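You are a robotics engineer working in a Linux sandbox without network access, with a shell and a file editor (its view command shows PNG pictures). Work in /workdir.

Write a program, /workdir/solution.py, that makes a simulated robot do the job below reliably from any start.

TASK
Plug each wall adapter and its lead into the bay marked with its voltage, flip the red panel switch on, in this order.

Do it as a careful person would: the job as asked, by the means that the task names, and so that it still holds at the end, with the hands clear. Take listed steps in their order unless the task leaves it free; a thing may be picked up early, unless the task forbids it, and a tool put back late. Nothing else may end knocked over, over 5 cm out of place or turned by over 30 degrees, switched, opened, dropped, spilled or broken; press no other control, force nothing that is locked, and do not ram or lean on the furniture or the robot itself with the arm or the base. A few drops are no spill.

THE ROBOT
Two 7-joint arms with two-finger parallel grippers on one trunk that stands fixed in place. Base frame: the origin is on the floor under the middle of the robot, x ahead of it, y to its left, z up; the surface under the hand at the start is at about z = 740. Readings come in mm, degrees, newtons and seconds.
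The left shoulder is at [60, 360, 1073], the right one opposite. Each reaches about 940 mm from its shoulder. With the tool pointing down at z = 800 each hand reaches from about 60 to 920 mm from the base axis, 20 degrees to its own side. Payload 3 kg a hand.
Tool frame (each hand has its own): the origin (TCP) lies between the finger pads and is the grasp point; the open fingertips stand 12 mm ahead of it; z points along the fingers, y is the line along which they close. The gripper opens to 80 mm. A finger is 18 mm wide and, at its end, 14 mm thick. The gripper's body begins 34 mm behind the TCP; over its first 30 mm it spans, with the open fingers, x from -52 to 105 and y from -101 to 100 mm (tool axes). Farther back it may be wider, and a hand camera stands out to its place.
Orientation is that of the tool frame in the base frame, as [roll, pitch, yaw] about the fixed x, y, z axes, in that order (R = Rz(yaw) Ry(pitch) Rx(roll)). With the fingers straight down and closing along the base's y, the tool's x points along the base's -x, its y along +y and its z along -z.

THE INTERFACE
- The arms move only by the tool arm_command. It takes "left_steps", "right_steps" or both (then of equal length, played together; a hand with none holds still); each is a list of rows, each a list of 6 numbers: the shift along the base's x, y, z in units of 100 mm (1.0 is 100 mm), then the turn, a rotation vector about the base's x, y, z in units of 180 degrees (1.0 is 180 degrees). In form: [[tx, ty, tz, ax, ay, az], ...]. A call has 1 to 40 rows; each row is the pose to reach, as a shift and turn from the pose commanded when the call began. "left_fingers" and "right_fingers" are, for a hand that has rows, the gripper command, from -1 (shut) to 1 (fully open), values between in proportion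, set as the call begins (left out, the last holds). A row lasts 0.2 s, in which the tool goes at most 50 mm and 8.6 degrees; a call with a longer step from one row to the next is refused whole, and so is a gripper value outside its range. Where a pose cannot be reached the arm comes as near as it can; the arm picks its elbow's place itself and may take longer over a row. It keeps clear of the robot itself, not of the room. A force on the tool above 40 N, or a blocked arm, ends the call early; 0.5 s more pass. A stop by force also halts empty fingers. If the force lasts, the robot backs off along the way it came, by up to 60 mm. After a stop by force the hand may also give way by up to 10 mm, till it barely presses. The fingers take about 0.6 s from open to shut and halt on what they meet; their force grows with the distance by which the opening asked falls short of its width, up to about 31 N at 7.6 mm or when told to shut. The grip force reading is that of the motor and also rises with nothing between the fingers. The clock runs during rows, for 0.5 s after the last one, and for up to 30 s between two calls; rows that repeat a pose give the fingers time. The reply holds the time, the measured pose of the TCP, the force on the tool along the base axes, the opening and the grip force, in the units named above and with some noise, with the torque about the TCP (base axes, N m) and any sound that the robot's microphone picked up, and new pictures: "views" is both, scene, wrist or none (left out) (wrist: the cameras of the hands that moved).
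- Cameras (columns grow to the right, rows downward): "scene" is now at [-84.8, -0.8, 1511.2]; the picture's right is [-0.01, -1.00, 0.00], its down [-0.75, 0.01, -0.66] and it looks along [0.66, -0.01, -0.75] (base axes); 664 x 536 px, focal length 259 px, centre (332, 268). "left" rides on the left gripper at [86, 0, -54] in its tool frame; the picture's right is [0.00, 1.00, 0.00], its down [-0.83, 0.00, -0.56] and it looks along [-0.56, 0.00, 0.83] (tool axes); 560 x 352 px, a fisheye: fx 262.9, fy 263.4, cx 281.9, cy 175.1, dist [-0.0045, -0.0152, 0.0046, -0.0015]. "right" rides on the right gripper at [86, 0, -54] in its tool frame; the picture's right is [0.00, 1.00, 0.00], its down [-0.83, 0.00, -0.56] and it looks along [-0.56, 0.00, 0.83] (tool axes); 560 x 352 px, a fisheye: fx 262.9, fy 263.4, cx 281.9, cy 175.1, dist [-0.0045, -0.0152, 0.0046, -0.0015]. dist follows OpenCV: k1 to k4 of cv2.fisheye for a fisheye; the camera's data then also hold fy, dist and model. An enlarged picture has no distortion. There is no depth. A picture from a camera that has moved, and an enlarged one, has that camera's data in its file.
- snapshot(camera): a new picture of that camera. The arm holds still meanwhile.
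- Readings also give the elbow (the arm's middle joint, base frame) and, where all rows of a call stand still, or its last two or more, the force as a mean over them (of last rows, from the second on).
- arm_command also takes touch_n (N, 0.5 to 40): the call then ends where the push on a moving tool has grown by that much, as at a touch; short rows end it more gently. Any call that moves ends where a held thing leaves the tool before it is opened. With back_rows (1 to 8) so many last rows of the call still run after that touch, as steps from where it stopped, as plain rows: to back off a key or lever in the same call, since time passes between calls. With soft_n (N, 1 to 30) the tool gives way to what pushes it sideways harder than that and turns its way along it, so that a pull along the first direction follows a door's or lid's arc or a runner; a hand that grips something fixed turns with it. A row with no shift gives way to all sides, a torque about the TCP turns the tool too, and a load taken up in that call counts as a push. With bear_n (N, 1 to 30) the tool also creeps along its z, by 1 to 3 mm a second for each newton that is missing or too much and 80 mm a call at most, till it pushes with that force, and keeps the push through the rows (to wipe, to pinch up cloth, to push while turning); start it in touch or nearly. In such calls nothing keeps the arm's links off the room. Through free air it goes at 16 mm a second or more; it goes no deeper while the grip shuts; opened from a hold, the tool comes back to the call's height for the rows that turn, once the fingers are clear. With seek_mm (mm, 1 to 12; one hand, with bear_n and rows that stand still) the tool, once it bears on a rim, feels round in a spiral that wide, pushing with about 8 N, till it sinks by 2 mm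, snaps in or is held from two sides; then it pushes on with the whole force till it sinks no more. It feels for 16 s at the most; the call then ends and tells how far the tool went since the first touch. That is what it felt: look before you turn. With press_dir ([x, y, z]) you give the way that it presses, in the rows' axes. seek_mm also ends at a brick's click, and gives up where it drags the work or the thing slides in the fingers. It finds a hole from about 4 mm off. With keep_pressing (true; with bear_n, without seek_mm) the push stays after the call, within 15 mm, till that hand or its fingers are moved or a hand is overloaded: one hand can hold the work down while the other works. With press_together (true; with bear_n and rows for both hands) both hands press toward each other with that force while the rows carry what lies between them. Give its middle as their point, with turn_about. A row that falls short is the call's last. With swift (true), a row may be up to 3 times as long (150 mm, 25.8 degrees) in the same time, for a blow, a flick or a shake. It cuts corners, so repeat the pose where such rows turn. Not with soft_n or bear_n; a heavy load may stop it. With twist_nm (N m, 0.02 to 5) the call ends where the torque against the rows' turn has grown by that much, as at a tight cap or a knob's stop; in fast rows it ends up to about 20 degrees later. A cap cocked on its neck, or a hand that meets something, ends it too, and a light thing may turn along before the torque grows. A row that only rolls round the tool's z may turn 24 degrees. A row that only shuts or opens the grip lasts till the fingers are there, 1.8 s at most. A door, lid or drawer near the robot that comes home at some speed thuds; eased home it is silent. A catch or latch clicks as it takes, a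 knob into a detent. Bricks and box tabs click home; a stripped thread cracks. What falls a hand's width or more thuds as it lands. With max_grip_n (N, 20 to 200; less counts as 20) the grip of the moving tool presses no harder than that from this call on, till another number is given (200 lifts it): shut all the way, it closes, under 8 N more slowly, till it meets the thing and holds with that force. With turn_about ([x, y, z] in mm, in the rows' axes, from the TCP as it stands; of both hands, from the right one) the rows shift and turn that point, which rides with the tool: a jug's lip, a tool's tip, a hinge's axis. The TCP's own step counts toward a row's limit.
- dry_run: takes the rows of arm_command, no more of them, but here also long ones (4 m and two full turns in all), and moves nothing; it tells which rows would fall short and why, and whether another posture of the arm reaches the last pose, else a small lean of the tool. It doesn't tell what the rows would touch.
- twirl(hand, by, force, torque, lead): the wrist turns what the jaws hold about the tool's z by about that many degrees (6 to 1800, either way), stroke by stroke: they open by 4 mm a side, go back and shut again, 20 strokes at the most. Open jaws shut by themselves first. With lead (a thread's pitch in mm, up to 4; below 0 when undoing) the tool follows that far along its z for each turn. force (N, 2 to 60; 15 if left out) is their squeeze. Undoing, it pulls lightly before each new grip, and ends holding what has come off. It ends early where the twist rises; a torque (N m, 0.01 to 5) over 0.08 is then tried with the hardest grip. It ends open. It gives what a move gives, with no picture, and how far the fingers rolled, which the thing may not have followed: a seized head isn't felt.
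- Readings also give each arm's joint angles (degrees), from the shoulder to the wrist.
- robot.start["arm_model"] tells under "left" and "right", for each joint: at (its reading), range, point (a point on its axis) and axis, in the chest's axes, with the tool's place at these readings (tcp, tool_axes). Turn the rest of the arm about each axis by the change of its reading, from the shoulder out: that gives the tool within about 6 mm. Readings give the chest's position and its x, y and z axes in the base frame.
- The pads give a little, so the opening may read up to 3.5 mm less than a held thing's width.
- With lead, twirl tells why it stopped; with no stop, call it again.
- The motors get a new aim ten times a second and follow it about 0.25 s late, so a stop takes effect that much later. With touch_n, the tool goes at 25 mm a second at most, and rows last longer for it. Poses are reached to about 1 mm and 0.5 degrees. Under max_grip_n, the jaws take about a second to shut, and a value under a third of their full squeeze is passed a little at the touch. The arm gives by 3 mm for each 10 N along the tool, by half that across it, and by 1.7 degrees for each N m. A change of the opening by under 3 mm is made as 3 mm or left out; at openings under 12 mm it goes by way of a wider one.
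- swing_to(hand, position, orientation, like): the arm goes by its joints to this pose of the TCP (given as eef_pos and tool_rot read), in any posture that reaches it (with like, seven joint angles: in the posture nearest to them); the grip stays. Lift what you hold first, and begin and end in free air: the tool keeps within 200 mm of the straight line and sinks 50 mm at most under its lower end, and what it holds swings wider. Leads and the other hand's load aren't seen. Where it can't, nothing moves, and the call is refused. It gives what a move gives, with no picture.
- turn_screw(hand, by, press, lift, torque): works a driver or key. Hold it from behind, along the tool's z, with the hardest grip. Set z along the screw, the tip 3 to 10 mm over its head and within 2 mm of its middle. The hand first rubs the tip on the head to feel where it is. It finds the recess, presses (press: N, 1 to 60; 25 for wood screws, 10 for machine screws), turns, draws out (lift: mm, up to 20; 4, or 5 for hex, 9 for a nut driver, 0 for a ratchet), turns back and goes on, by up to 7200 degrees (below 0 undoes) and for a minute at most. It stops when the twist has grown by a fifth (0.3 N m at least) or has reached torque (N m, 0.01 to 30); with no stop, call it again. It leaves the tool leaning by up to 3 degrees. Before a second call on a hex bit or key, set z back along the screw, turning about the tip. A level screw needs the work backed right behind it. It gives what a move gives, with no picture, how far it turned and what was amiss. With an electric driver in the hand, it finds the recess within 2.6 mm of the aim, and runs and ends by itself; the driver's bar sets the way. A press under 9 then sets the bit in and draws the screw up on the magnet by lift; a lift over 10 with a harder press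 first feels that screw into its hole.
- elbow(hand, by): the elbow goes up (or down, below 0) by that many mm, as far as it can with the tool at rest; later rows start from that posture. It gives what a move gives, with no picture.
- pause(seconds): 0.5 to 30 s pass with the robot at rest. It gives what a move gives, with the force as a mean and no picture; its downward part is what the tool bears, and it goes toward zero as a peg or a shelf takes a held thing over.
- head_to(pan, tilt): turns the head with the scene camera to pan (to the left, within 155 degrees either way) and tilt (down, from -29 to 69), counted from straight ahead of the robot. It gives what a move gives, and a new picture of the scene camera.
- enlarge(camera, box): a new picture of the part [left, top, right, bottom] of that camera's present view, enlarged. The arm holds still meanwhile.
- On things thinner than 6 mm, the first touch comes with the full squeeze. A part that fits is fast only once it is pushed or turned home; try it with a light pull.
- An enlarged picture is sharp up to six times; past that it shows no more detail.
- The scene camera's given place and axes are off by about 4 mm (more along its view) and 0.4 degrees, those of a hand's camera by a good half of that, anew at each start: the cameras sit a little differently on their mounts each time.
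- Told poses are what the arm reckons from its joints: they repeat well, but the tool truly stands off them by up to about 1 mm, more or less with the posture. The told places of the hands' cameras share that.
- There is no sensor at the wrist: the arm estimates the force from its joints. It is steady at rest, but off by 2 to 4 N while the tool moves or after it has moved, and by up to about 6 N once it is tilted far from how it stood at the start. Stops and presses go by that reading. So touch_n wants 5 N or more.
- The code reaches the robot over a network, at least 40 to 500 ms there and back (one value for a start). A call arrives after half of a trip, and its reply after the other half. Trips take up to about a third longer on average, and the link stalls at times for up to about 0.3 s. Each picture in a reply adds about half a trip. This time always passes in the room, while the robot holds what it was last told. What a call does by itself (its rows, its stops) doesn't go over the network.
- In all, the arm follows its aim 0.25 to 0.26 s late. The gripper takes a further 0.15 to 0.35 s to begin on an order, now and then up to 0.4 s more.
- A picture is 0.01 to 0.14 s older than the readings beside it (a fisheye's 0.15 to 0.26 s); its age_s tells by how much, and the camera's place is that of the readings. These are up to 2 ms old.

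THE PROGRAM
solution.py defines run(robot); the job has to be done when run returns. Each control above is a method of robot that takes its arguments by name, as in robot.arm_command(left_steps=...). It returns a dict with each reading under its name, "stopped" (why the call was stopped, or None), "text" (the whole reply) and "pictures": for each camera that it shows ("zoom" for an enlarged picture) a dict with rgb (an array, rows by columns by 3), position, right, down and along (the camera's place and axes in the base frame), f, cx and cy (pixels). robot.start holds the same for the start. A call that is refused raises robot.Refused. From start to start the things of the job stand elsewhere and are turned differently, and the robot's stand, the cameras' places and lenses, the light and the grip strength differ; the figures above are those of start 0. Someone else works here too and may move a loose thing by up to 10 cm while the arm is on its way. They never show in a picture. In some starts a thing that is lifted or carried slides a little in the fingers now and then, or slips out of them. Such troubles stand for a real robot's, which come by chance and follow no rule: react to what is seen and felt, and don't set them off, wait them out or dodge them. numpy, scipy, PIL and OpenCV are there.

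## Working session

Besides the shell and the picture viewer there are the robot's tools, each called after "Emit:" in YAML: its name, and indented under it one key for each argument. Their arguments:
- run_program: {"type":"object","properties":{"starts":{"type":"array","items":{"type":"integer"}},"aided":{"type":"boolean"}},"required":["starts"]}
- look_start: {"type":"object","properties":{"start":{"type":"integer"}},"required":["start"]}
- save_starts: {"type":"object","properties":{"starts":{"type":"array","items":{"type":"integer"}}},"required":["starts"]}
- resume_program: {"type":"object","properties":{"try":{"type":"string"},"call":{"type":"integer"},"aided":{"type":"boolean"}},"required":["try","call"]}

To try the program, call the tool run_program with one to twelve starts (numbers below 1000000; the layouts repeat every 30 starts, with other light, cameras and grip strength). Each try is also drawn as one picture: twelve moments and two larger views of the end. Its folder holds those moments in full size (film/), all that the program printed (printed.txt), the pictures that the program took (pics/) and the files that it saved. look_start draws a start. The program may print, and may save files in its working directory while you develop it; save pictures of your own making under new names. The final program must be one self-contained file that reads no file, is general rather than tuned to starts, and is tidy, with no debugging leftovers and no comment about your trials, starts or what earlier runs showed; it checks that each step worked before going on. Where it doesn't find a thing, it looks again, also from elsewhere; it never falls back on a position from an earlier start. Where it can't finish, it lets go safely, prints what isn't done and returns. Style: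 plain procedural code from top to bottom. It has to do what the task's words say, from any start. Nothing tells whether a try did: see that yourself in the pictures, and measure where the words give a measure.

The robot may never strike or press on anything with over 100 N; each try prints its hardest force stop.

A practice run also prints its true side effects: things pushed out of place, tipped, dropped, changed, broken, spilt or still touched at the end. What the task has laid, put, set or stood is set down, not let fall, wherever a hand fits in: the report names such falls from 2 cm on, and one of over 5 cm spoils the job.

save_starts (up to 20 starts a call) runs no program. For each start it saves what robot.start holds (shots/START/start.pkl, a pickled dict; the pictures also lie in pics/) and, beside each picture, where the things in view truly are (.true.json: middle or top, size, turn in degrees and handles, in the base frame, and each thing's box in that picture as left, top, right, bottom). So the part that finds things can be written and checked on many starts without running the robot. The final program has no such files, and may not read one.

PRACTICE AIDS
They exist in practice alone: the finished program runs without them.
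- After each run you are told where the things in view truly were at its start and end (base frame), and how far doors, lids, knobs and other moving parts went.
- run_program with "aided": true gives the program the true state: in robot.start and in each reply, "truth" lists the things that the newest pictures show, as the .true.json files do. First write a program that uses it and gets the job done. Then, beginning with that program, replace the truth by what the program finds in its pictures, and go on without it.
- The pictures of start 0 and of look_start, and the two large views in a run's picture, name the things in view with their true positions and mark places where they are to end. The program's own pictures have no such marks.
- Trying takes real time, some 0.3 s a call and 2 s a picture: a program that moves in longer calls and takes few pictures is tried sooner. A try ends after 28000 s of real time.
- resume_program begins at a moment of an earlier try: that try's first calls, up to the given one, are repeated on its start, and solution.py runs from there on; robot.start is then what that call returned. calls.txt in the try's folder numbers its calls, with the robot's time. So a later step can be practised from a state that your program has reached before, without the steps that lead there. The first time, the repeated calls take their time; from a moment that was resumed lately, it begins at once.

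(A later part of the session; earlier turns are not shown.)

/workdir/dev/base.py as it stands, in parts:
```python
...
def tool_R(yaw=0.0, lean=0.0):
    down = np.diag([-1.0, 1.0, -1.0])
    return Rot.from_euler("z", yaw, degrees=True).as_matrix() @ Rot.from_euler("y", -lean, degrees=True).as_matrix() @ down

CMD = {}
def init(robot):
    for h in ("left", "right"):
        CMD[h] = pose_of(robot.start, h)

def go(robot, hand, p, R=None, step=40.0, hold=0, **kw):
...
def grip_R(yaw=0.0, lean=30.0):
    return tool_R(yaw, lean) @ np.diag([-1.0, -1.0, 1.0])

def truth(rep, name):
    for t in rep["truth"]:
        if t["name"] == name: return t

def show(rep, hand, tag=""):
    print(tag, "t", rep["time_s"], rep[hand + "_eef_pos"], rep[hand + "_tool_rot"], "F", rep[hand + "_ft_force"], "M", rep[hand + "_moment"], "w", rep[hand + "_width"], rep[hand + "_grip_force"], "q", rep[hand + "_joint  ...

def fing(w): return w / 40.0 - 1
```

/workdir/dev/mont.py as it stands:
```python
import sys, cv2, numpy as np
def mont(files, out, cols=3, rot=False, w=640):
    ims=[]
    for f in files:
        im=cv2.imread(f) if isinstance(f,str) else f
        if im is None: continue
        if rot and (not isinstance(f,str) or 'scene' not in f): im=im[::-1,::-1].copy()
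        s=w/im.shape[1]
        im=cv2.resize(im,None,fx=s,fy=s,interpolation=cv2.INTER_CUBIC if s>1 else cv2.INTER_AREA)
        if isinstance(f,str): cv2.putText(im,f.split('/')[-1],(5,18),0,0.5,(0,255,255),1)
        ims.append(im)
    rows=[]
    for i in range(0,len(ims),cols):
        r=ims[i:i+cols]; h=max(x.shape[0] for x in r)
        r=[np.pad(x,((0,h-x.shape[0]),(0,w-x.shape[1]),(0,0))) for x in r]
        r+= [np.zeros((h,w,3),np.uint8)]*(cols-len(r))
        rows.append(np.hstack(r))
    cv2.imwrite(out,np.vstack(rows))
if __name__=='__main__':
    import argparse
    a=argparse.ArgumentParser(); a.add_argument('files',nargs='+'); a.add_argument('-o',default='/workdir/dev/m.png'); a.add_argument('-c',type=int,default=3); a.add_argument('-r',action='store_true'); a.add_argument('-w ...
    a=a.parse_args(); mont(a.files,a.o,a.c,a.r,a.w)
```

View /workdir/dev/m1.png

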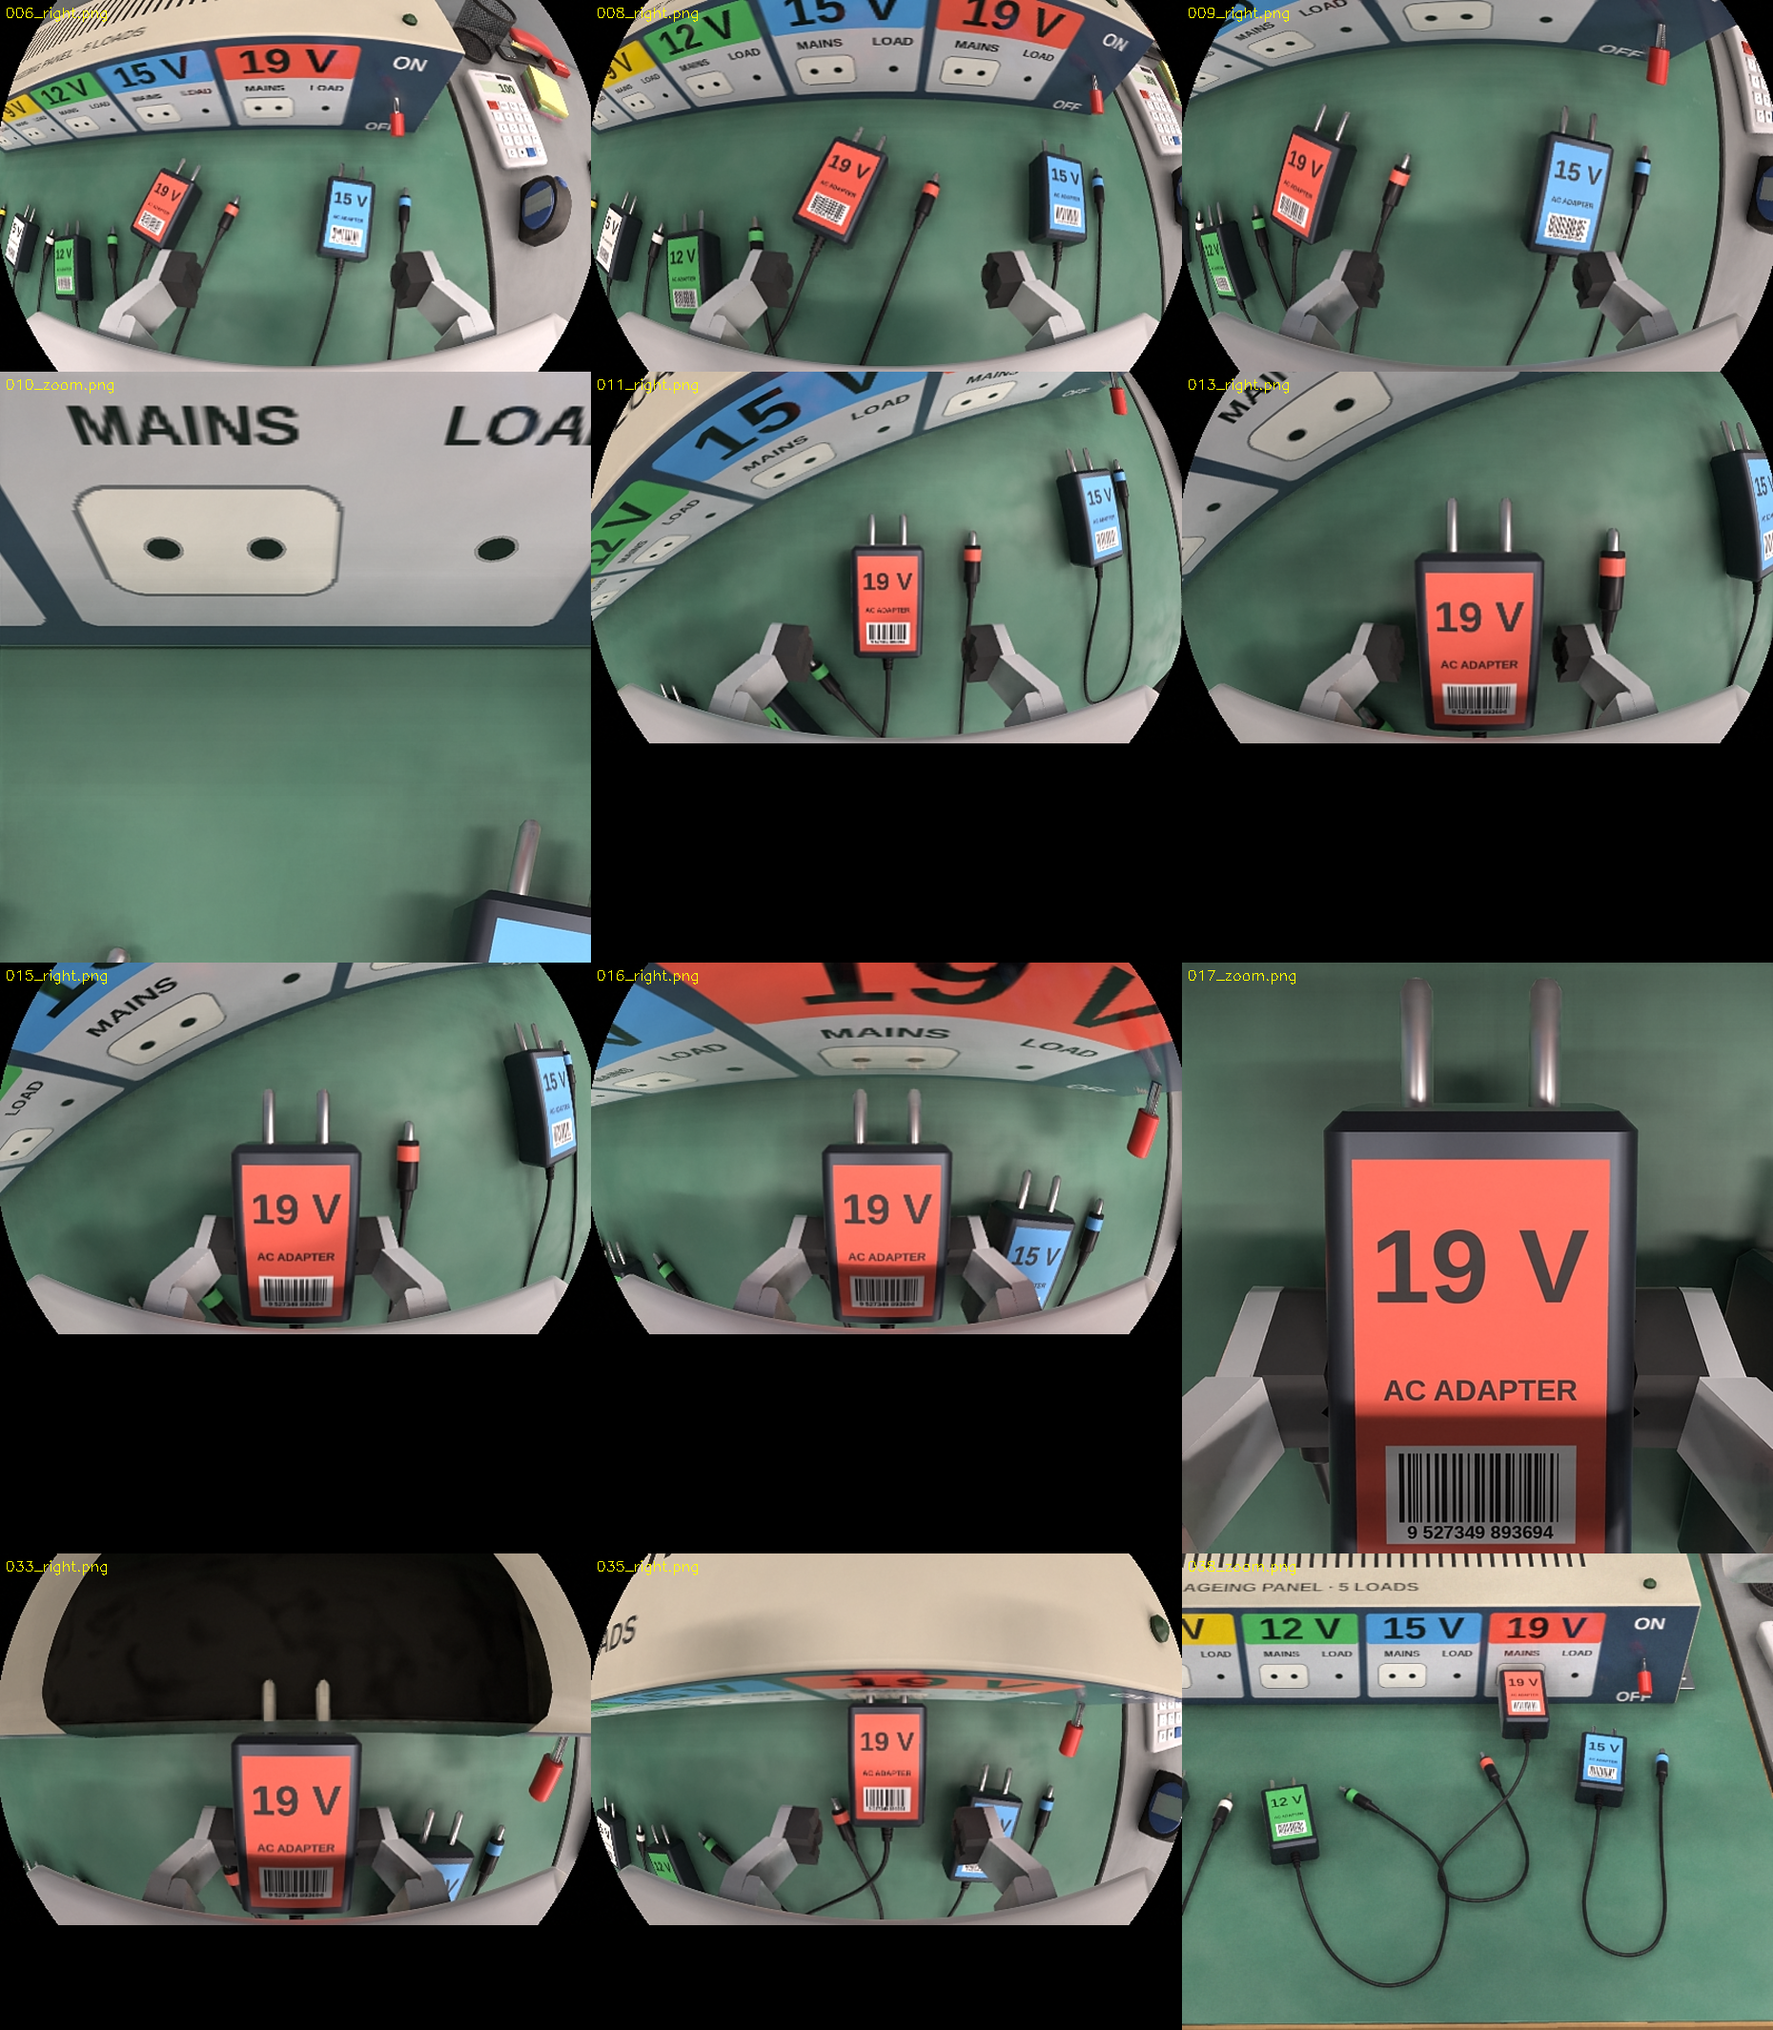

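```bash
cd /workdir; cat runs/004_start0/calls.txt | tr '\n' ';'; cat dev/base.py > solution.py; cat >> solution.py <<'EOF'

def run(robot):
    init(robot)
    h = "right"
    def tr(r, n="nineteen"): print("   ", [(t["name"], t["centre"], t.get("yaw"), t.get("tilt")) for t in r["truth"] if n in t["name"] and "lead" not in t["name"]])
    p = np.array([625.5, -124, 784])
    go(robot, h, p, hold=2)
    for k in (20, 26, 28, 30, 31, 32, 33, 34, 35, 36, 37):
        r = go(robot, h, p + [k, 0, 0], step=3, hold=2); show(r, h, k)
        if r["right_ft_force"][0] < -33: break
    r = go(robot, h, CMD[h][0], hold=2, views="wrist"); show(r, h); tr(r)
    r = go(robot, h, r["right_eef_pos"], hold=2); show(r, h)
    r = go(robot, h, CMD[h][0], hold=3, fingers=fing(54)); show(r, h)
    r = go(robot, h, CMD[h][0] + [-10, 0, 60], hold=2, views="wrist"); show(r, h); tr(r)
    t = truth(r, "nineteen volt barrel plug")
    yaw = t["yaw"] + 90
    f = np.array([math.cos(math.radians(yaw)), math.sin(math.radians(yaw)), 0])
    g = np.array(t["centre"]) - 3 * f; g[2] = 756
    r = go(robot, h, g + [0, 0, 60], grip_R(yaw, 30), hold=2, views="wrist", fingers=fing(22)); show(r, h)
    r = go(robot, h, g, step=15, hold=1, views="wrist"); show(r, h); tr(r)
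    r = go(robot, h, g, hold=4, fingers=-1, views="wrist"); show(r, h); tr(r)
    r = robot.enlarge(camera=h, box=[235, 190, 329, 284])
    r = go(robot, h, g + [-20, 0, 34.5], step=10, hold=1, views="wrist"); show(r, h); tr(r)
    r = robot.enlarge(camera=h, box=[235, 190, 329, 284])
    r = go(robot, h, [570, -176, 820], grip_R(0, 30), step=15, hold=2, views="wrist"); show(r, h); tr(r)
    p = np.array([695 - 25.5 - 10, -176, 790.5])
    r = go(robot, h, p + [-20, 0, 0], grip_R(0, 30), step=15, hold=2, views="wrist"); show(r, h); tr(r)
    r = robot.enlarge(camera=h, box=[235, 190, 329, 284])
    r = go(robot, h, p, grip_R(0, 30), step=15, hold=2, views="wrist"); show(r, h); tr(r)
    for k in range(1, 12):
        r = go(robot, h, p + [7 + 2 * k, 0, 0], hold=2); show(r, h)
        if r["right_ft_force"][0] < -24: break
    r = go(robot, h, CMD[h][0], hold=2, views="wrist"); show(r, h); tr(r)
    r = go(robot, h, r["right_eef_pos"], hold=2); show(r, h)
    r = go(robot, h, CMD[h][0], hold=3, fingers=fing(20)); show(r, h)
    r = go(robot, h, CMD[h][0] + [-15, 0, 40], hold=2, views="wrist"); show(r, h); tr(r)
    r = go(robot, h, [560, -330, 1000], hold=2)
    r = robot.enlarge(camera="scene", box=[290, 215, 410, 325]); tr(r)
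EOF
```

```text
1 2.0 s arm_command;2 3.9 s arm_command;3 7.0 s arm_command;4 10.2 s arm_command;5 12.9 s arm_command;6 14.7 s arm_command;7 16.7 s arm_command;8 16.9 s enlarge;9 18.7 s arm_command;10 20.5 s arm_command;11 22.8 s arm_command;12 24.2 s arm_command;13 27.0 s arm_command;14 27.3 s enlarge;15 28.7 s arm_command;16 30.0 s arm_command;17 31.3 s arm_command;18 32.6 s arm_command;19 33.9 s arm_command;20 35.2 s arm_command;21 36.5 s arm_command;22 37.8 s arm_command;23 39.1 s arm_command;24 40.4 s arm_command;25 41.7 s arm_command;26 43.1 s arm_command;27 44.4 s arm_command;28 47.2 s arm_command;29 48.8 s arm_command;30 51.5 s arm_command;31 51.7 s enlarge;
```

Emit:
resume_program:
  try: "004_start0"
  call: 13
  aided: true

```text
start 0: the program ran to its end; ended at 88 s after 43 calls; force stops 0; side effects: none; picture: runs/005_start0/film.png
truly, at the start (base frame, mm): five volt lead middle [434.0, 205.0, 743.0]; five volt wall adapter middle [553.0, 208.0, 754.0], turned -104.0 degrees; five volt barrel plug middle [556.0, 149.0, 745.0], turned -104.0 degrees; nine volt lead middle [449.0, 330.0, 743.0]; nine volt wall adapter middle [563.0, 362.0, 754.0], turned -90.0 degrees; nine volt barrel plug middle [581.0, 306.0, 745.0], turned -90.0 degrees; twelve volt lead middle [432.0, 35.0, 744.0]; twelve volt wall adapter middle [538.0, 88.0, 754.0], turned -79.0 degrees; twelve volt barrel plug middle [566.0, 36.0, 746.0], turned -79.0 degrees; fifteen volt lead middle [483.0, -204.0, 743.0]; fifteen volt wall adapter middle [601.0, -193.0, 754.0], turned -100.0 degrees; fifteen volt barrel plug middle [609.0, -251.0, 745.0], turned -100.0 degrees; nineteen volt lead middle [490.0, -14.0, 744.0]; nineteen volt wall adapter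 middle [608.0, -30.0, 754.0], turned -113.0 degrees; nineteen volt barrel plug middle [603.0, -88.0, 745.0], turned -113.0 degrees; red panel switch middle [674.0, -237.0, 792.0], turned to -25.0 degrees (shut -25.0, open 25.0)
truly, at the end (base frame, mm): five volt lead middle [434.0, 205.0, 743.0]; five volt wall adapter middle [553.0, 208.0, 754.0], turned -104.0 degrees; five volt barrel plug middle [556.0, 149.0, 745.0], turned -104.0 degrees; nine volt lead middle [449.0, 330.0, 743.0]; nine volt wall adapter middle [563.0, 362.0, 754.0], turned -90.0 degrees; nine volt barrel plug middle [581.0, 306.0, 745.0], turned -90.0 degrees; twelve volt lead middle [457.0, -9.0, 744.0]; twelve volt wall adapter middle [538.0, 88.0, 754.0], turned -79.0 degrees; twelve volt barrel plug middle [571.0, 28.0, 746.0], turned -33.0 degrees; fifteen volt lead middle [483.0, -204.0, 743.0]; fifteen volt wall adapter middle [601.0, -193.0, 754.0], turned -100.0 degrees; fifteen volt barrel plug middle [609.0, -251.0, 745.0], turned -100.0 degrees; nineteen volt lead middle [519.0, -103.0, 750.0]; nineteen volt wall adapter middle [664.0, -124.0, 779.0], turned -90.0 degrees; nineteen volt barrel plug middle [592.0, -113.0, 746.0], turned -66.0 degrees; red panel switch middle [674.0, -237.0, 792.0], turned to -25.0 degrees (shut -25.0, open 25.0)
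truly, parts that move: red panel switch turns from -25 (shut) to 25 (open) degrees: -25 at the start, -25 to -25 on the way, -25 at the end
 20.0, 111.5, -96.0, 15.2, -83.4] []
 t 68.4 [672.3, -176.0, 790.7] [-179.8, -30.1, -0.1] F [-1.9, 3.3, 0.1] M [-0.39, -0.13, -0.03] w 0.0 23.5 q [-7.3, 41.1, 20.0, 111.2, -95.5, 15.2, -83.9] []
 t 69.7 [674.5, -176.2, 790.9] [-179.8, -30.1, -0.1] F [-1.6, 3.2, 1.7] M [-0.31, -0.08, -0.02] w 0.0 23.4 q [-7.3, 41.3, 20.0, 110.9, -95.1, 15.2, -84.4] []
 t 71.0 [676.4, -176.2, 790.8] [-179.8, -30.1, -0.1] F [-2.7, 3.1, 1.2] M [-0.29, -0.21, 0.01] w 0.0 23.7 q [-7.3, 41.5, 20.0, 110.6, -94.7, 15.2, -84.9] []
 t 72.4 [678.4, -176.2, 790.8] [-179.8, -30.1, -0.1] F [-2.4, 3.0, 0.4] M [-0.24, -0.12, 0.0] w 0.0 23.7 q [-7.4, 41.7, 20.0, 110.2, -94.3, 15.2, -85.4] []
 t 73.7 [680.3, -176.1, 790.7] [-179.8, -30.1, -0.1] F [-1.2, 2.6, 0.4] M [-0.29, -0.05, -0.02] w 0.0 23.3 q [-7.4, 41.9, 20.1, 109.9, -93.9, 15.2, -85.9] []
 t 75.0 [680.9, -176.3, 791.2] [-179.8, -30.1, 0.0] F [-5.6, 2.7, 1.2] M [-0.42, -0.08, -0.02] w 0.0 23.4 q [-7.4, 41.9, 20.1, 109.8, -93.5, 15.3, -86.4] []
 t 76.3 [680.9, -176.3, 791.2] [-179.9, -30.0, 0.0] F [-10.6, 1.7, 3.2] M [-0.43, -0.07, -0.04] w 0.0 23.1 q [-7.4, 42.0, 20.1, 109.8, -93.4, 15.3, -86.5] []
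 t 77.6 [680.9, -176.3, 791.2] [-179.9, -29.9, 0.0] F [-16.5, 0.5, 4.3] M [-0.44, -0.05, -0.05] w 0.0 23.4 q [-7.5, 42.0, 20.2, 109.8, -92.9, 15.3, -87.0] []
 t 78.9 [681.0, -176.3, 791.2] [-179.9, -29.8, 0.0] F [-22.3, -0.5, 5.2] M [-0.44, -0.04, -0.06] w 0.0 23.8 q [-7.5, 42.0, 20.2, 109.8, -92.5, 15.3, -87.4] []
 t 80.2 [681.0, -176.3, 791.2] [-179.9, -29.8, 0.0] F [-22.2, -0.6, 5.3] M [-0.44, -0.03, -0.06] w 0.0 23.3 q [-7.5, 42.0, 20.2, 109.8, -92.5, 15.3, -87.4] []
    [('nineteen volt wall adapter', [664.0, -124.0, 779.0], -90.0, 91), ('nineteen volt barrel plug', [592.0, -113.0, 746.0], -66.0, 90)]
 t 81.6 [680.9, -176.3, 791.2] [-179.8, -30.1, -0.1] F [-1.5, 3.4, -0.4] M [-0.41, -0.06, -0.02] w 0.0 23.7 q [-7.3, 41.9, 20.0, 109.8, -93.7, 15.2, -86.1] []
 t 83.5 [680.9, -176.3, 791.2] [-179.8, -30.1, -0.1] F [-1.7, 3.5, -0.4] M [-0.39, -0.1, 0.0] w 20.0 0.1 q [-7.3, 41.9, 20.0, 109.8, -93.7, 15.2, -86.1] []
 t 85.0 [665.5, -177.0, 831.0] [-179.8, -30.1, -0.1] F [0.3, 3.0, 0.8] M [-0.19, -0.05, 0.01] w 20.0 0.1 q [-8.8, 34.8, 21.6, 115.9, -88.4, 14.9, -89.8] []
    [('nineteen volt wall adapter', [664.0, -124.0, 779.0], -90.0, 91), ('nineteen volt barrel plug', [592.0, -113.0, 746.0], -66.0, 90)]
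    [('nineteen volt wall adapter', [664.0, -124.0, 779.0], -90.0, 91), ('nineteen volt barrel plug', [592.0, -113.0, 746.0], -66.0, 90)]
```

```bash
cd /workdir; cut -c1-300 runs/005_start0/printed.txt | head -40; P=runs/005_start0/pics; python3 dev/mont.py $(ls $P/*right.png $P/*zoom.png | sort | tail -n 14 | head -9) -c 3 -w 560 -o dev/m1.png
```

```text
20 t 31.0 [643.9, -123.9, 783.5] [-179.9, -30.2, -0.2] F [-5.9, -1.1, 1.0] M [-0.17, -0.12, 0.09] w 41.8 31.2 q [0.1, 40.3, 18.6, 112.5, -96.3, 17.6, -76.8] []
26 t 32.5 [648.6, -123.8, 783.6] [180.0, -30.2, -0.1] F [-9.3, 0.8, 1.9] M [-0.33, 0.02, -0.16] w 41.8 30.5 q [0.1, 40.8, 18.6, 111.7, -95.4, 17.7, -78.0] []
28 t 33.8 [649.6, -123.9, 783.9] [180.0, -30.1, -0.2] F [-14.3, -0.2, 3.3] M [-0.31, -0.02, -0.26] w 41.8 31.3 q [0.1, 40.9, 18.6, 111.5, -95.1, 17.7, -78.3] []
30 t 35.1 [650.3, -123.8, 783.6] [-179.9, -30.1, -0.2] F [-17.0, -0.9, 3.6] M [-0.37, -0.05, -0.28] w 41.8 30.5 q [0.1, 41.0, 18.6, 111.4, -94.9, 17.7, -78.4] []
31 t 36.4 [650.3, -123.8, 783.6] [-179.9, -30.1, -0.2] F [-18.5, -1.3, 3.9] M [-0.37, -0.05, -0.28] w 41.8 31.4 q [0.1, 41.0, 18.6, 111.4, -94.8, 17.7, -78.5] []
32 t 37.7 [650.8, -123.7, 783.7] [-179.9, -30.1, -0.3] F [-20.9, -2.2, 4.3] M [-0.41, -0.05, -0.32] w 41.8 31.7 q [0.1, 41.1, 18.6, 111.3, -94.6, 17.7, -78.6] []
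33 t 39.1 [653.9, -123.8, 783.4] [-179.9, -30.1, -0.2] F [-14.9, 0.6, 3.5] M [-0.52, -0.02, -0.27] w 41.8 31.1 q [0.0, 41.3, 18.6, 110.9, -94.3, 17.7, -79.2] ['heard: snap']
34 t 40.4 [654.8, -123.7, 783.4] [-180.0, -30.1, -0.2] F [-15.1, 0.2, 3.4] M [-0.49, -0.01, -0.2] w 41.8 30.8 q [0.0, 41.4, 18.6, 110.7, -94.1, 17.7, -79.5] []
35 t 41.7 [654.9, -123.8, 783.5] [-180.0, -30.1, -0.1] F [-17.9, -0.3, 3.9] M [-0.5, -0.01, -0.19] w 41.8 31.2 q [-1.2, 41.7, 19.9, 110.7, -94.5, 18.4, -79.7] []
36 t 43.1 [654.9, -123.8, 783.5] [-180.0, -30.1, -0.1] F [-20.7, -1.1, 4.0] M [-0.49, -0.03, -0.19] w 41.7 31.1 q [-1.2, 41.7, 19.9, 110.7, -94.4, 18.4, -79.8] []
37 t 44.4 [654.9, -123.8, 783.5] [-180.0, -30.0, -0.1] F [-23.7, -1.7, 4.5] M [-0.5, -0.05, -0.19] w 41.7 30.5 q [-1.2, 41.8, 19.9, 110.7, -94.4, 18.3, -79.9] []
 t 45.7 [654.9, -123.8, 783.5] [-180.0, -30.0, -0.1] F [-23.5, -1.8, 4.5] M [-0.48, -0.04, -0.18] w 41.7 30.7 q [-1.2, 41.8, 19.9, 110.7, -94.3, 18.3, -80.0] []
    [('nineteen volt wall adapter', [664.0, -124.0, 780.0], -90.0, 90), ('nineteen volt barrel plug', [606.0, -92.0, 746.0], -68.0, 90)]
 t 47.1 [654.9, -123.8, 783.4] [180.0, -30.1, -0.1] F [-0.9, 1.2, 1.4] M [-0.48, 0.13, -0.05] w 41.7 30.8 q [-1.2, 41.6, 19.8, 110.8, -94.6, 18.3, -79.7] []
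 t 49.0 [654.9, -123.8, 783.4] [180.0, -30.1, -0.1] F [0.0, 3.8, 1.2] M [-0.47, 0.06, -0.07] w 53.7 0.0 q [-1.1, 41.6, 19.8, 110.8, -94.6, 18.3, -79.7] []
 t 50.5 [645.0, -123.5, 843.1] [180.0, -30.1, -0.1] F [1.6, 4.2, 1.2] M [-0.33, 0.1, -0.13] w 53.7 0.0 q [-3.5, 32.6, 22.6, 117.2, -84.7, 18.4, -87.8] []
    [('nineteen volt wall adapter', [664.0, -124.0, 780.0], -90.0, 90), ('nineteen volt barrel plug', [606.0, -92.0, 746.0], -68.0, 90)]
 t 52.2 [603.6, -93.0, 815.5] [179.8, -29.8, 22.1] F [2.1, 2.6, -1.5] M [-0.17, 0.06, -0.02] w 21.7 0.0 q [-2.9, 35.7, 21.7, 117.7, -100.0, 7.6, -92.2] []
 t 54.0 [602.2, -91.1, 758.0] [179.5, -29.8, 22.2] F [-0.8, 6.4, 6.0] M [-0.54, 0.03, 0.0] w 21.1 0.1 q [-2.7, 44.5, 22.5, 112.2, -114.4, 10.8, -80.3] []
    [('nineteen volt wall adapter', [664.0, -124.0, 779.0], -90.0, 92), ('nineteen volt barrel plug', [606.0, -92.0, 746.0], -68.0, 90)]
 t 56.3 [602.9, -92.0, 757.5] [180.0, -30.1, 22.0] F [1.3, 3.8, 5.9] M [-0.4, 0.19, -0.06] w 9.3 30.5 q [-3.3, 44.8, 22.8, 111.9, -115.7, 10.5, -79.3] []
    [('nineteen volt wall adapter', [664.0, -124.0, 779.0], -90.0, 91), ('nineteen volt barrel plug', [605.0, -91.0, 745.0], -68.0, 90)]
 t 58.4 [583.9, -93.1, 790.4] [-180.0, -29.7, 22.0] F [0.3, 2.7, -1.1] M [-0.45, -0.13, 0.01] w 9.3 30.3 q [-4.2, 38.2, 23.9, 118.0, -111.6, 9.8, -81.3] []
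    [('nineteen volt wall adapter', [664.0, -124.0, 779.0], -90.0, 91), ('nineteen volt barrel plug', [586.0, -92.0, 778.0], -68.0, 90)]
STOPPED stopped in row 6 (right hand): the held thing left the tool; the commanded pose is now the measured one
 t 60.4 [572.8, -162.5, 815.2] [179.9, -30.0, 3.4] F [0.3, 4.5, -1.0] M [-0.4, -0.01, 0.05] w 0.0 23.8 q [-8.1, 28.4, 23.3, 127.8, -108.3, 15.0, -68.5] ['stopped in row 6 (right hand): the held thing left the tool; the commanded pose is now the measured one']
    [('nineteen volt wall adapter', [664.0, -124.0, 779.0], -90.0, 91), ('nineteen volt barrel plug', [592.0, -113.0, 746.0], -66.0, 90)]
 t 62.5 [639.8, -176.5, 790.3] [-179.8, -30.1, -0.1] F [-2.2, 1.7, -0.9] M [-0.27, -0.29, 0.09] w 0.0 23.4 q [-7.5, 37.8, 20.4, 116.4, -102.2, 15.3, -75.9] []
    [('nineteen volt wall adapter', [664.0, -124.0, 779.0], -90.0, 91), ('nineteen volt barrel plug', [592.0, -113.0, 746.0], -66.0, 90)]
 t 64.4 [659.4, -175.8, 790.9] [-179.8, -30.1, -0.1] F [-0.7, 3.3, 1.3] M [-0.4, -0.1, 0.05] w 0.0 23.4 q [-7.3, 39.8, 20.0, 113.3, -98.2, 15.1, -80.7] []
    [('nineteen volt wall adapter', [664.0, -124.0, 779.0], -90.0, 91), ('nineteen volt barrel plug', [592.0, -113.0, 746.0], -66.0, 90)]
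 t 65.8 [668.6, -176.0, 790.7] [-179.8, -30.1, -0.1] F [-1.5, 3.3, 0.5] M [-0.42, -0.17, -0.08] w 0.0 23.4 q [-7.3, 40.6, 20.0, 111.9, -96.4, 15.1, -82.9] []
 t 67.1 [670.3, -176.0, 790.9] [-179.8, -30.1, -0.1] F [-1.0, 2.1, 0.2] M [-0.32, -0.16, 0.07] w 0.0 23.7 q [-7.3, 40.8, 20.0, 111.5, -96.0, 15.2, -83.4] []
 t 68.4 [672.3, -176.0, 790.7] [-179.8, -30.1, -0.1] F [-1.9, 3.3, 0.1] M [-0.39, -0.13, -0.03] w 0.0 23.5 q [-7.3, 41.1, 20.0, 111.2, -95.5, 15.2, -83.9] []
 t 69.7 [674.5, -176.2, 790.9] [-179.8, -30.1, -0.1] F [-1.6, 3.2, 1.7] M [-0.31, -0.08, -0.02] w 0.0 23.4 q [-7.3, 41.3, 20.0, 110.9, -95.1, 15.2, -84.4] []
 t 71.0 [676.4, -176.2, 790.8] [-179.8, -30.1, -0.1] F [-2.7, 3.1, 1.2] M [-0.29, -0.21, 0.01] w 0.0 23.7 q [-7.3, 41.5, 20.0, 110.6, -94.7, 15.2, -84.9] []
 t 72.4 [678.4, -176.2, 790.8] [-179.8, -30.1, -0.1] F [-2.4, 3.0, 0.4] M [-0.24, -0.12, 0.0] w 0.0 23.7 q [-7.4, 41.7, 20.0, 110.2, -94.3, 15.2, -85.4] []
 t 73.7 [680.3, -176.1, 790.7] [-179.8, -30.1, -0.1] F [-1.2, 2.6, 0.4] M [-0.29, -0.05, -0.02] w 0.0 23.3 q [-7.4, 41.9, 20.1, 109.9, -93.9, 15.2, -85.9] []
 t 75.0 [680.9, -176.3, 791.2] [-179.8, -30.1, 0.0] F [-5.6, 2.7, 1.2] M [-0.42, -0.08, -0.02] w 0.0 23.4 q [-7.4, 41.9, 20.1, 109.8, -93.5, 15.3, -86.4] []
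 t 76.3 [680.9, -176.3, 791.2] [-179.9, -30.0, 0.0] F [-10.6, 1.7, 3.2] M [-0.43, -0.07, -0.04] w 0.0 23.1 q [-7.4, 42.0, 20.1, 109.8, -93.4, 15.3, -86.5] []
```

View /workdir/dev/m1.png

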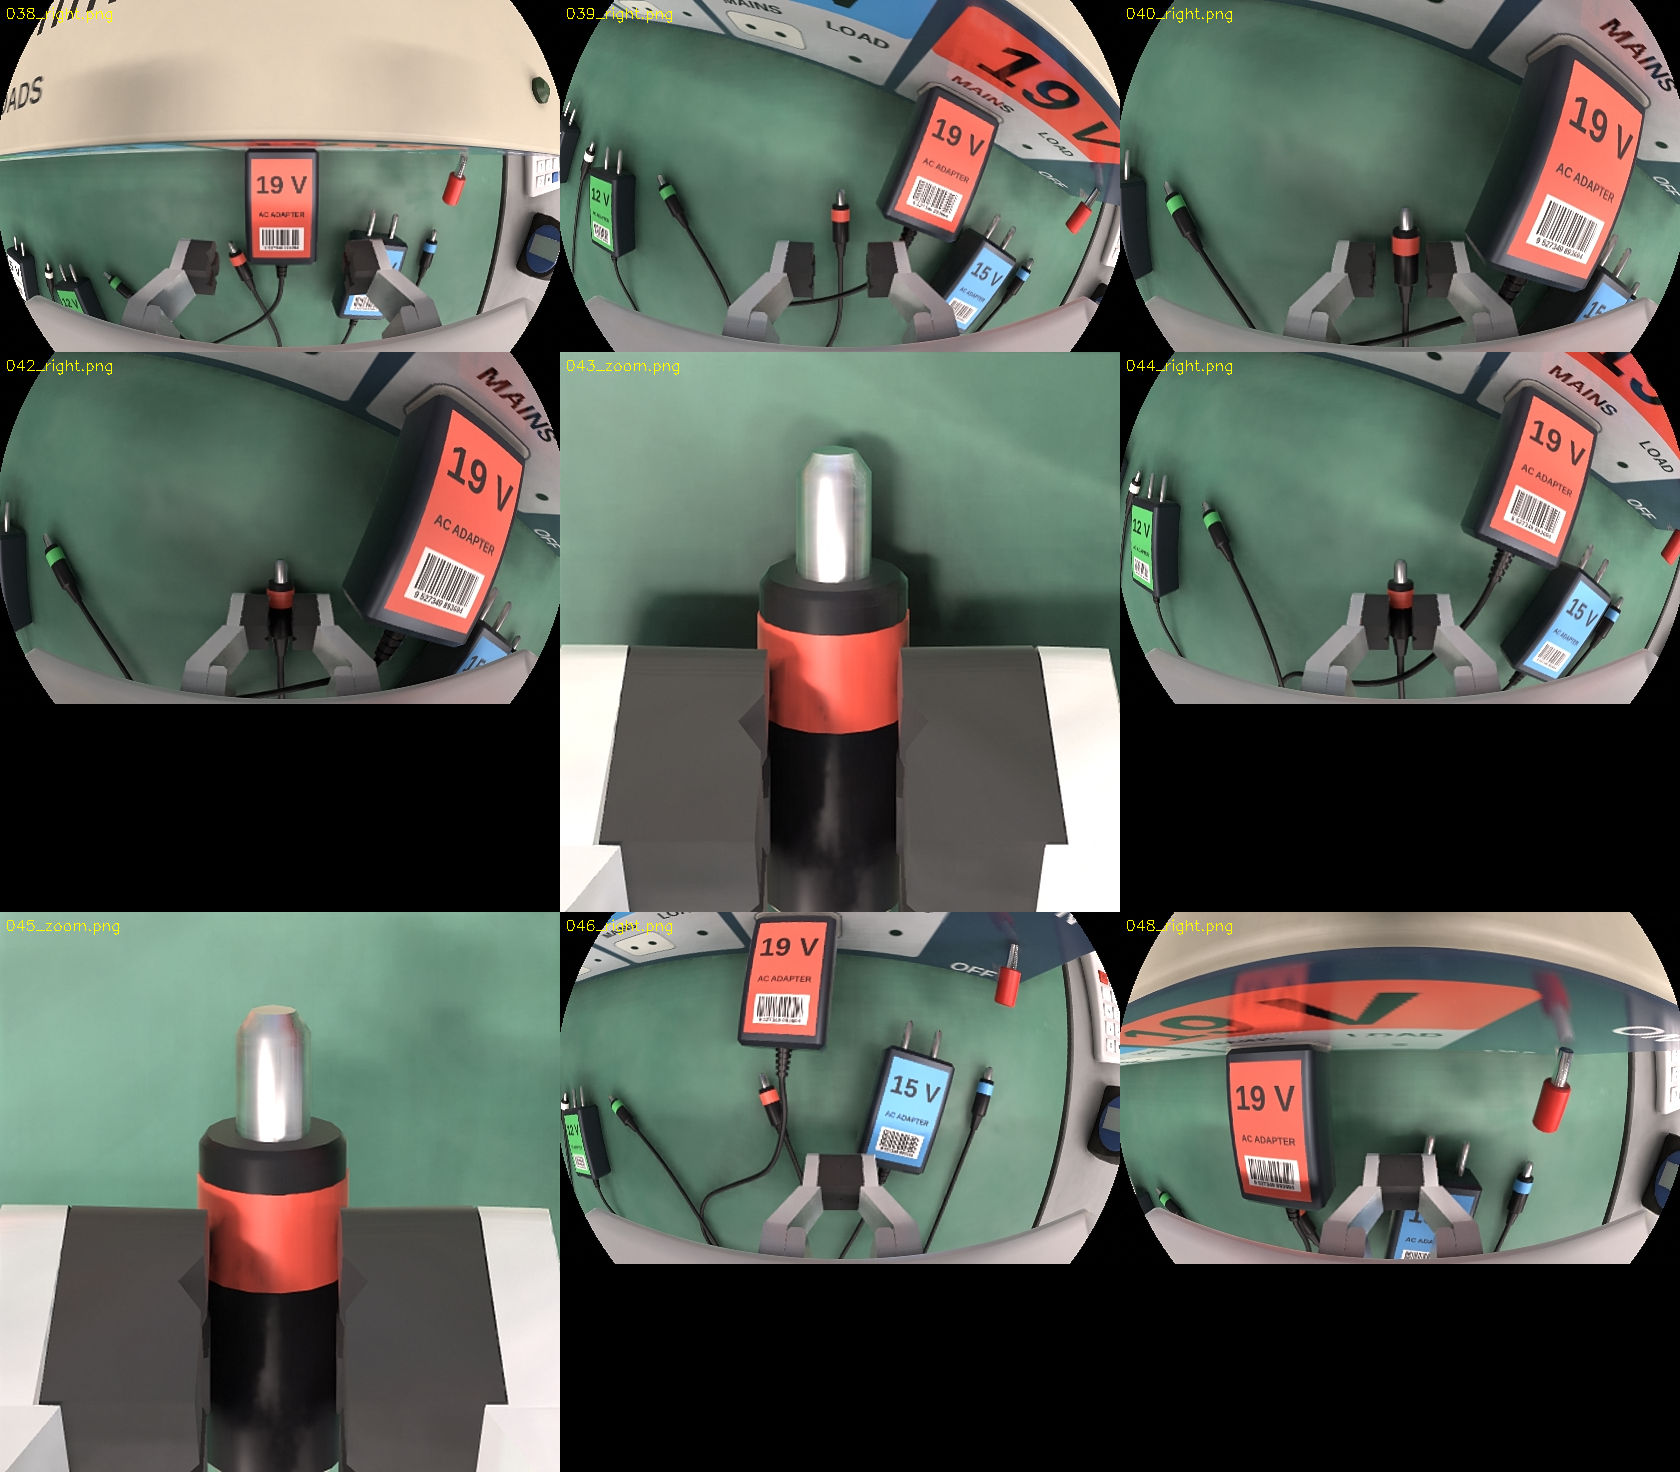

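```bash
cd /workdir; cat dev/base.py > solution.py; cat >> solution.py <<'EOF'

def run(robot):
    init(robot)
    h = "right"
    L = 25
    def tr(r, n="fifteen"): print("   ", [(t["name"], t["centre"], t.get("yaw"), t.get("tilt")) for t in r["truth"] if n in t["name"] and "lead" not in t["name"]])
    go(robot, h, [560, -200, 950], tool_R(90, 0))
    r = go(robot, h, [560, -200, 950], tool_R(179, 0))
    t = truth(robot.start, "fifteen volt barrel plug")
    yaw = t["yaw"] + 90
    f = np.array([math.cos(math.radians(yaw)), math.sin(math.radians(yaw)), 0])
    g = np.array(t["centre"]) - 5.5 * f; g[2] = 755.3
    r = go(robot, h, g + [0, 0, 60], grip_R(yaw, L), hold=2, views="wrist", fingers=fing(22)); show(r, h)
    r = go(robot, h, g, step=15, hold=2); show(r, h)
    r = go(robot, h, g, hold=4, fingers=-1, views="wrist"); show(r, h); tr(r)
    r = robot.enlarge(camera=h, box=[235, 190, 329, 284])
    r = go(robot, h, g + [-20, 0, 40], step=10, hold=1, views="wrist"); show(r, h); tr(r)
    for k in range(2):
        r = go(robot, h, [600, -100, 800], grip_R(20, L), step=25); show(r, h)
        r = go(robot, h, [560, -250, 800], grip_R(-20, L), step=25); show(r, h)
    r = go(robot, h, [560, -64, 810], grip_R(0, L), step=15, hold=2, views="wrist"); show(r, h); tr(r)
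    r = robot.enlarge(camera=h, box=[235, 190, 329, 284])
    p = np.array([695 - 28 - 10, -64, 789.8])
    r = go(robot, h, p, grip_R(0, L), step=15, hold=2, views="wrist"); show(r, h); tr(r)
    for k in range(1, 14):
        r = go(robot, h, p + [7 + 2 * k, 0, 0], hold=2); show(r, h)
        if r["right_ft_force"][0] < -20: break
    r = go(robot, h, CMD[h][0], hold=2, views="wrist"); show(r, h); tr(r)
    r = go(robot, h, r["right_eef_pos"], hold=2); show(r, h)
    r = go(robot, h, CMD[h][0], hold=3, fingers=fing(20)); show(r, h)
    r = go(robot, h, CMD[h][0] + [-15, 0, 40], hold=2, views="wrist"); show(r, h); tr(r)
    # switch
    r = go(robot, h, [620, -237, 830], grip_R(0, 30), hold=2, fingers=-1, views="wrist"); show(r, h)
    r = go(robot, h, [640, -237, 785], grip_R(0, 30), hold=2, views="wrist"); show(r, h)
    r = go(robot, h, [656, -237, 778], grip_R(0, 30), step=5, hold=2, views="wrist"); show(r, h)
    for k in range(1, 12):
        r = go(robot, h, [656, -237, 778 + 4 * k], hold=2); show(r, h)
        if abs(r["right_ft_force"][2]) > 15: break
    r = go(robot, h, CMD[h][0] + [-40, 0, 0], hold=2, views="wrist"); show(r, h)
    r = go(robot, h, [560, -330, 1000], hold=2)
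    r = robot.enlarge(camera="scene", box=[290, 215, 410, 325]); tr(r)
EOF
```

```text
(no output)
```

Emit:
run_program:
  starts: [0]
  aided: true

```text
start 0: the program ran to its end; ended at 75 s after 46 calls; force stops 0; side effects: none; picture: runs/006_start0/film.png
truly, at the start (base frame, mm): five volt lead middle [434.0, 205.0, 743.0]; five volt wall adapter middle [553.0, 208.0, 754.0], turned -104.0 degrees; five volt barrel plug middle [556.0, 149.0, 745.0], turned -104.0 degrees; nine volt lead middle [449.0, 330.0, 743.0]; nine volt wall adapter middle [563.0, 362.0, 754.0], turned -90.0 degrees; nine volt barrel plug middle [581.0, 306.0, 745.0], turned -90.0 degrees; twelve volt lead middle [432.0, 35.0, 744.0]; twelve volt wall adapter middle [538.0, 88.0, 754.0], turned -79.0 degrees; twelve volt barrel plug middle [566.0, 36.0, 746.0], turned -79.0 degrees; fifteen volt lead middle [483.0, -204.0, 743.0]; fifteen volt wall adapter middle [601.0, -193.0, 754.0], turned -100.0 degrees; fifteen volt barrel plug middle [609.0, -251.0, 745.0], turned -100.0 degrees; nineteen volt lead middle [490.0, -14.0, 744.0]; nineteen volt wall adapter middle [608.0, -30.0, 754.0], turned -113.0 degrees; nineteen volt barrel plug middle [603.0, -88.0, 745.0], turned -113.0 degrees; red panel switch middle [674.0, -237.0, 792.0], turned to -25.0 degrees (shut -25.0, open 25.0)
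truly, at the end (base frame, mm): five volt lead middle [434.0, 205.0, 743.0]; five volt wall adapter middle [553.0, 208.0, 754.0], turned -104.0 degrees; five volt barrel plug middle [556.0, 149.0, 745.0], turned -104.0 degrees; nine volt lead middle [449.0, 330.0, 743.0]; nine volt wall adapter middle [563.0, 362.0, 754.0], turned -90.0 degrees; nine volt barrel plug middle [581.0, 306.0, 745.0], turned -90.0 degrees; twelve volt lead middle [432.0, 35.0, 744.0]; twelve volt wall adapter middle [538.0, 88.0, 754.0], turned -79.0 degrees; twelve volt barrel plug middle [566.0, 36.0, 746.0], turned -79.0 degrees; fifteen volt lead middle [543.0, -108.0, 753.0]; fifteen volt wall adapter middle [601.0, -193.0, 754.0], turned -100.0 degrees; fifteen volt barrel plug middle [682.0, -64.0, 780.0], turned -90.0 degrees; nineteen volt lead middle [490.0, -14.0, 744.0]; nineteen volt wall adapter middle [608.0, -30.0, 754.0], turned -113.0 degrees; nineteen volt barrel plug middle [603.0, -88.0, 745.0], turned -113.0 degrees; red panel switch middle [674.0, -237.0, 812.0], turned to 25.0 degrees (shut -25.0, open 25.0)
truly, parts that move: red panel switch turns from -25 (shut) to 25 (open) degrees: -25 at the start, -25 to 25 on the way, 25 at the end
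volt wall adapter', [601.0, -193.0, 754.0], -100.0, 90), ('fifteen volt barrel plug', [682.0, -64.0, 780.0], -90.0, 91)]
 t 53.8 [620.4, -237.3, 829.6] [179.9, -30.0, 0.2] F [-0.3, 2.3, -0.9] M [-0.25, -0.09, 0.03] w 0.0 24.2 q [43.0, 33.4, -39.5, 130.7, -59.2, -15.8, -104.3] []
 t 55.4 [640.1, -236.9, 784.6] [179.9, -30.0, 0.2] F [1.4, 2.8, 0.6] M [-0.24, 0.11, 0.0] w 0.0 24.4 q [42.0, 43.7, -38.8, 124.6, -55.0, -20.2, -103.8] []
 t 57.4 [656.0, -236.7, 778.0] [179.9, -30.0, 0.2] F [-2.6, 3.6, 0.5] M [-0.24, -0.2, -0.06] w 0.0 24.1 q [37.7, 44.7, -35.1, 120.7, -56.8, -18.2, -103.2] []
 t 58.8 [654.9, -237.0, 780.6] [179.9, -29.9, 0.3] F [-5.0, 2.9, -2.9] M [-0.29, -0.14, 0.0] w 0.0 24.6 q [37.4, 43.9, -34.7, 121.0, -57.4, -17.7, -103.1] []
 t 60.1 [653.3, -236.8, 782.9] [179.8, -29.8, 0.3] F [-7.5, 3.4, -5.4] M [-0.4, -0.23, -0.08] w 0.0 23.9 q [37.1, 43.2, -34.3, 121.3, -57.9, -17.2, -103.1] []
 t 61.4 [651.8, -236.7, 787.4] [179.8, -29.7, 0.3] F [-11.2, 2.2, -6.5] M [-0.17, -0.18, 0.0] w 0.0 24.3 q [36.8, 42.2, -34.1, 121.9, -58.5, -16.7, -103.1] []
 t 62.7 [650.7, -236.7, 791.3] [179.7, -29.6, 0.5] F [-17.7, 1.3, -6.5] M [-0.15, -0.36, 0.06] w 0.0 24.4 q [36.4, 41.2, -33.6, 122.2, -59.2, -16.0, -103.1] []
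 t 64.0 [650.0, -236.8, 796.7] [179.7, -29.7, 0.4] F [-20.6, 0.8, -1.4] M [-0.26, -0.11, -0.07] w 0.0 24.4 q [36.1, 40.1, -33.2, 122.6, -59.8, -15.4, -103.1] []
 t 65.3 [650.8, -236.8, 803.3] [179.9, -29.9, 0.3] F [-17.9, 1.3, 2.7] M [-0.24, -0.05, -0.1] w 0.0 24.1 q [35.5, 39.0, -32.7, 122.9, -60.3, -14.8, -103.1] ['heard: click']
 t 66.7 [653.5, -236.8, 805.5] [179.8, -29.9, 0.3] F [-10.4, 1.7, -1.9] M [-0.07, -0.12, -0.08] w 0.0 24.5 q [34.0, 38.2, -31.2, 122.5, -61.1, -13.7, -103.2] []
 t 68.0 [653.5, -236.9, 805.5] [179.7, -29.7, 0.4] F [-9.5, 2.7, -7.9] M [-0.07, -0.08, -0.07] w 0.0 24.1 q [33.0, 37.9, -30.2, 122.5, -61.5, -13.1, -103.3] []
 t 69.3 [652.6, -237.2, 807.1] [179.7, -29.4, 0.4] F [-9.2, 4.5, -13.0] M [-0.13, -0.05, -0.18] w 0.0 24.6 q [31.9, 37.1, -28.9, 122.6, -62.0, -12.1, -103.5] []
 t 70.6 [651.8, -237.3, 808.7] [179.6, -29.2, 0.5] F [-11.0, 3.4, -17.3] M [-0.21, -0.02, -0.21] w 0.0 24.3 q [30.6, 36.3, -27.5, 122.8, -62.6, -11.2, -103.8] []
 t 71.9 [616.4, -237.1, 817.6] [179.9, -30.0, 0.2] F [0.9, 3.5, 0.1] M [-0.43, 0.04, -0.08] w 0.0 24.5 q [46.9, 37.2, -43.4, 130.6, -58.3, -19.3, -102.4] []
    [('fifteen volt wall adapter', [601.0, -193.0, 754.0], -100.0, 90), ('fifteen volt barrel plug', [682.0, -64.0, 780.0], -90.0, 91)]
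```

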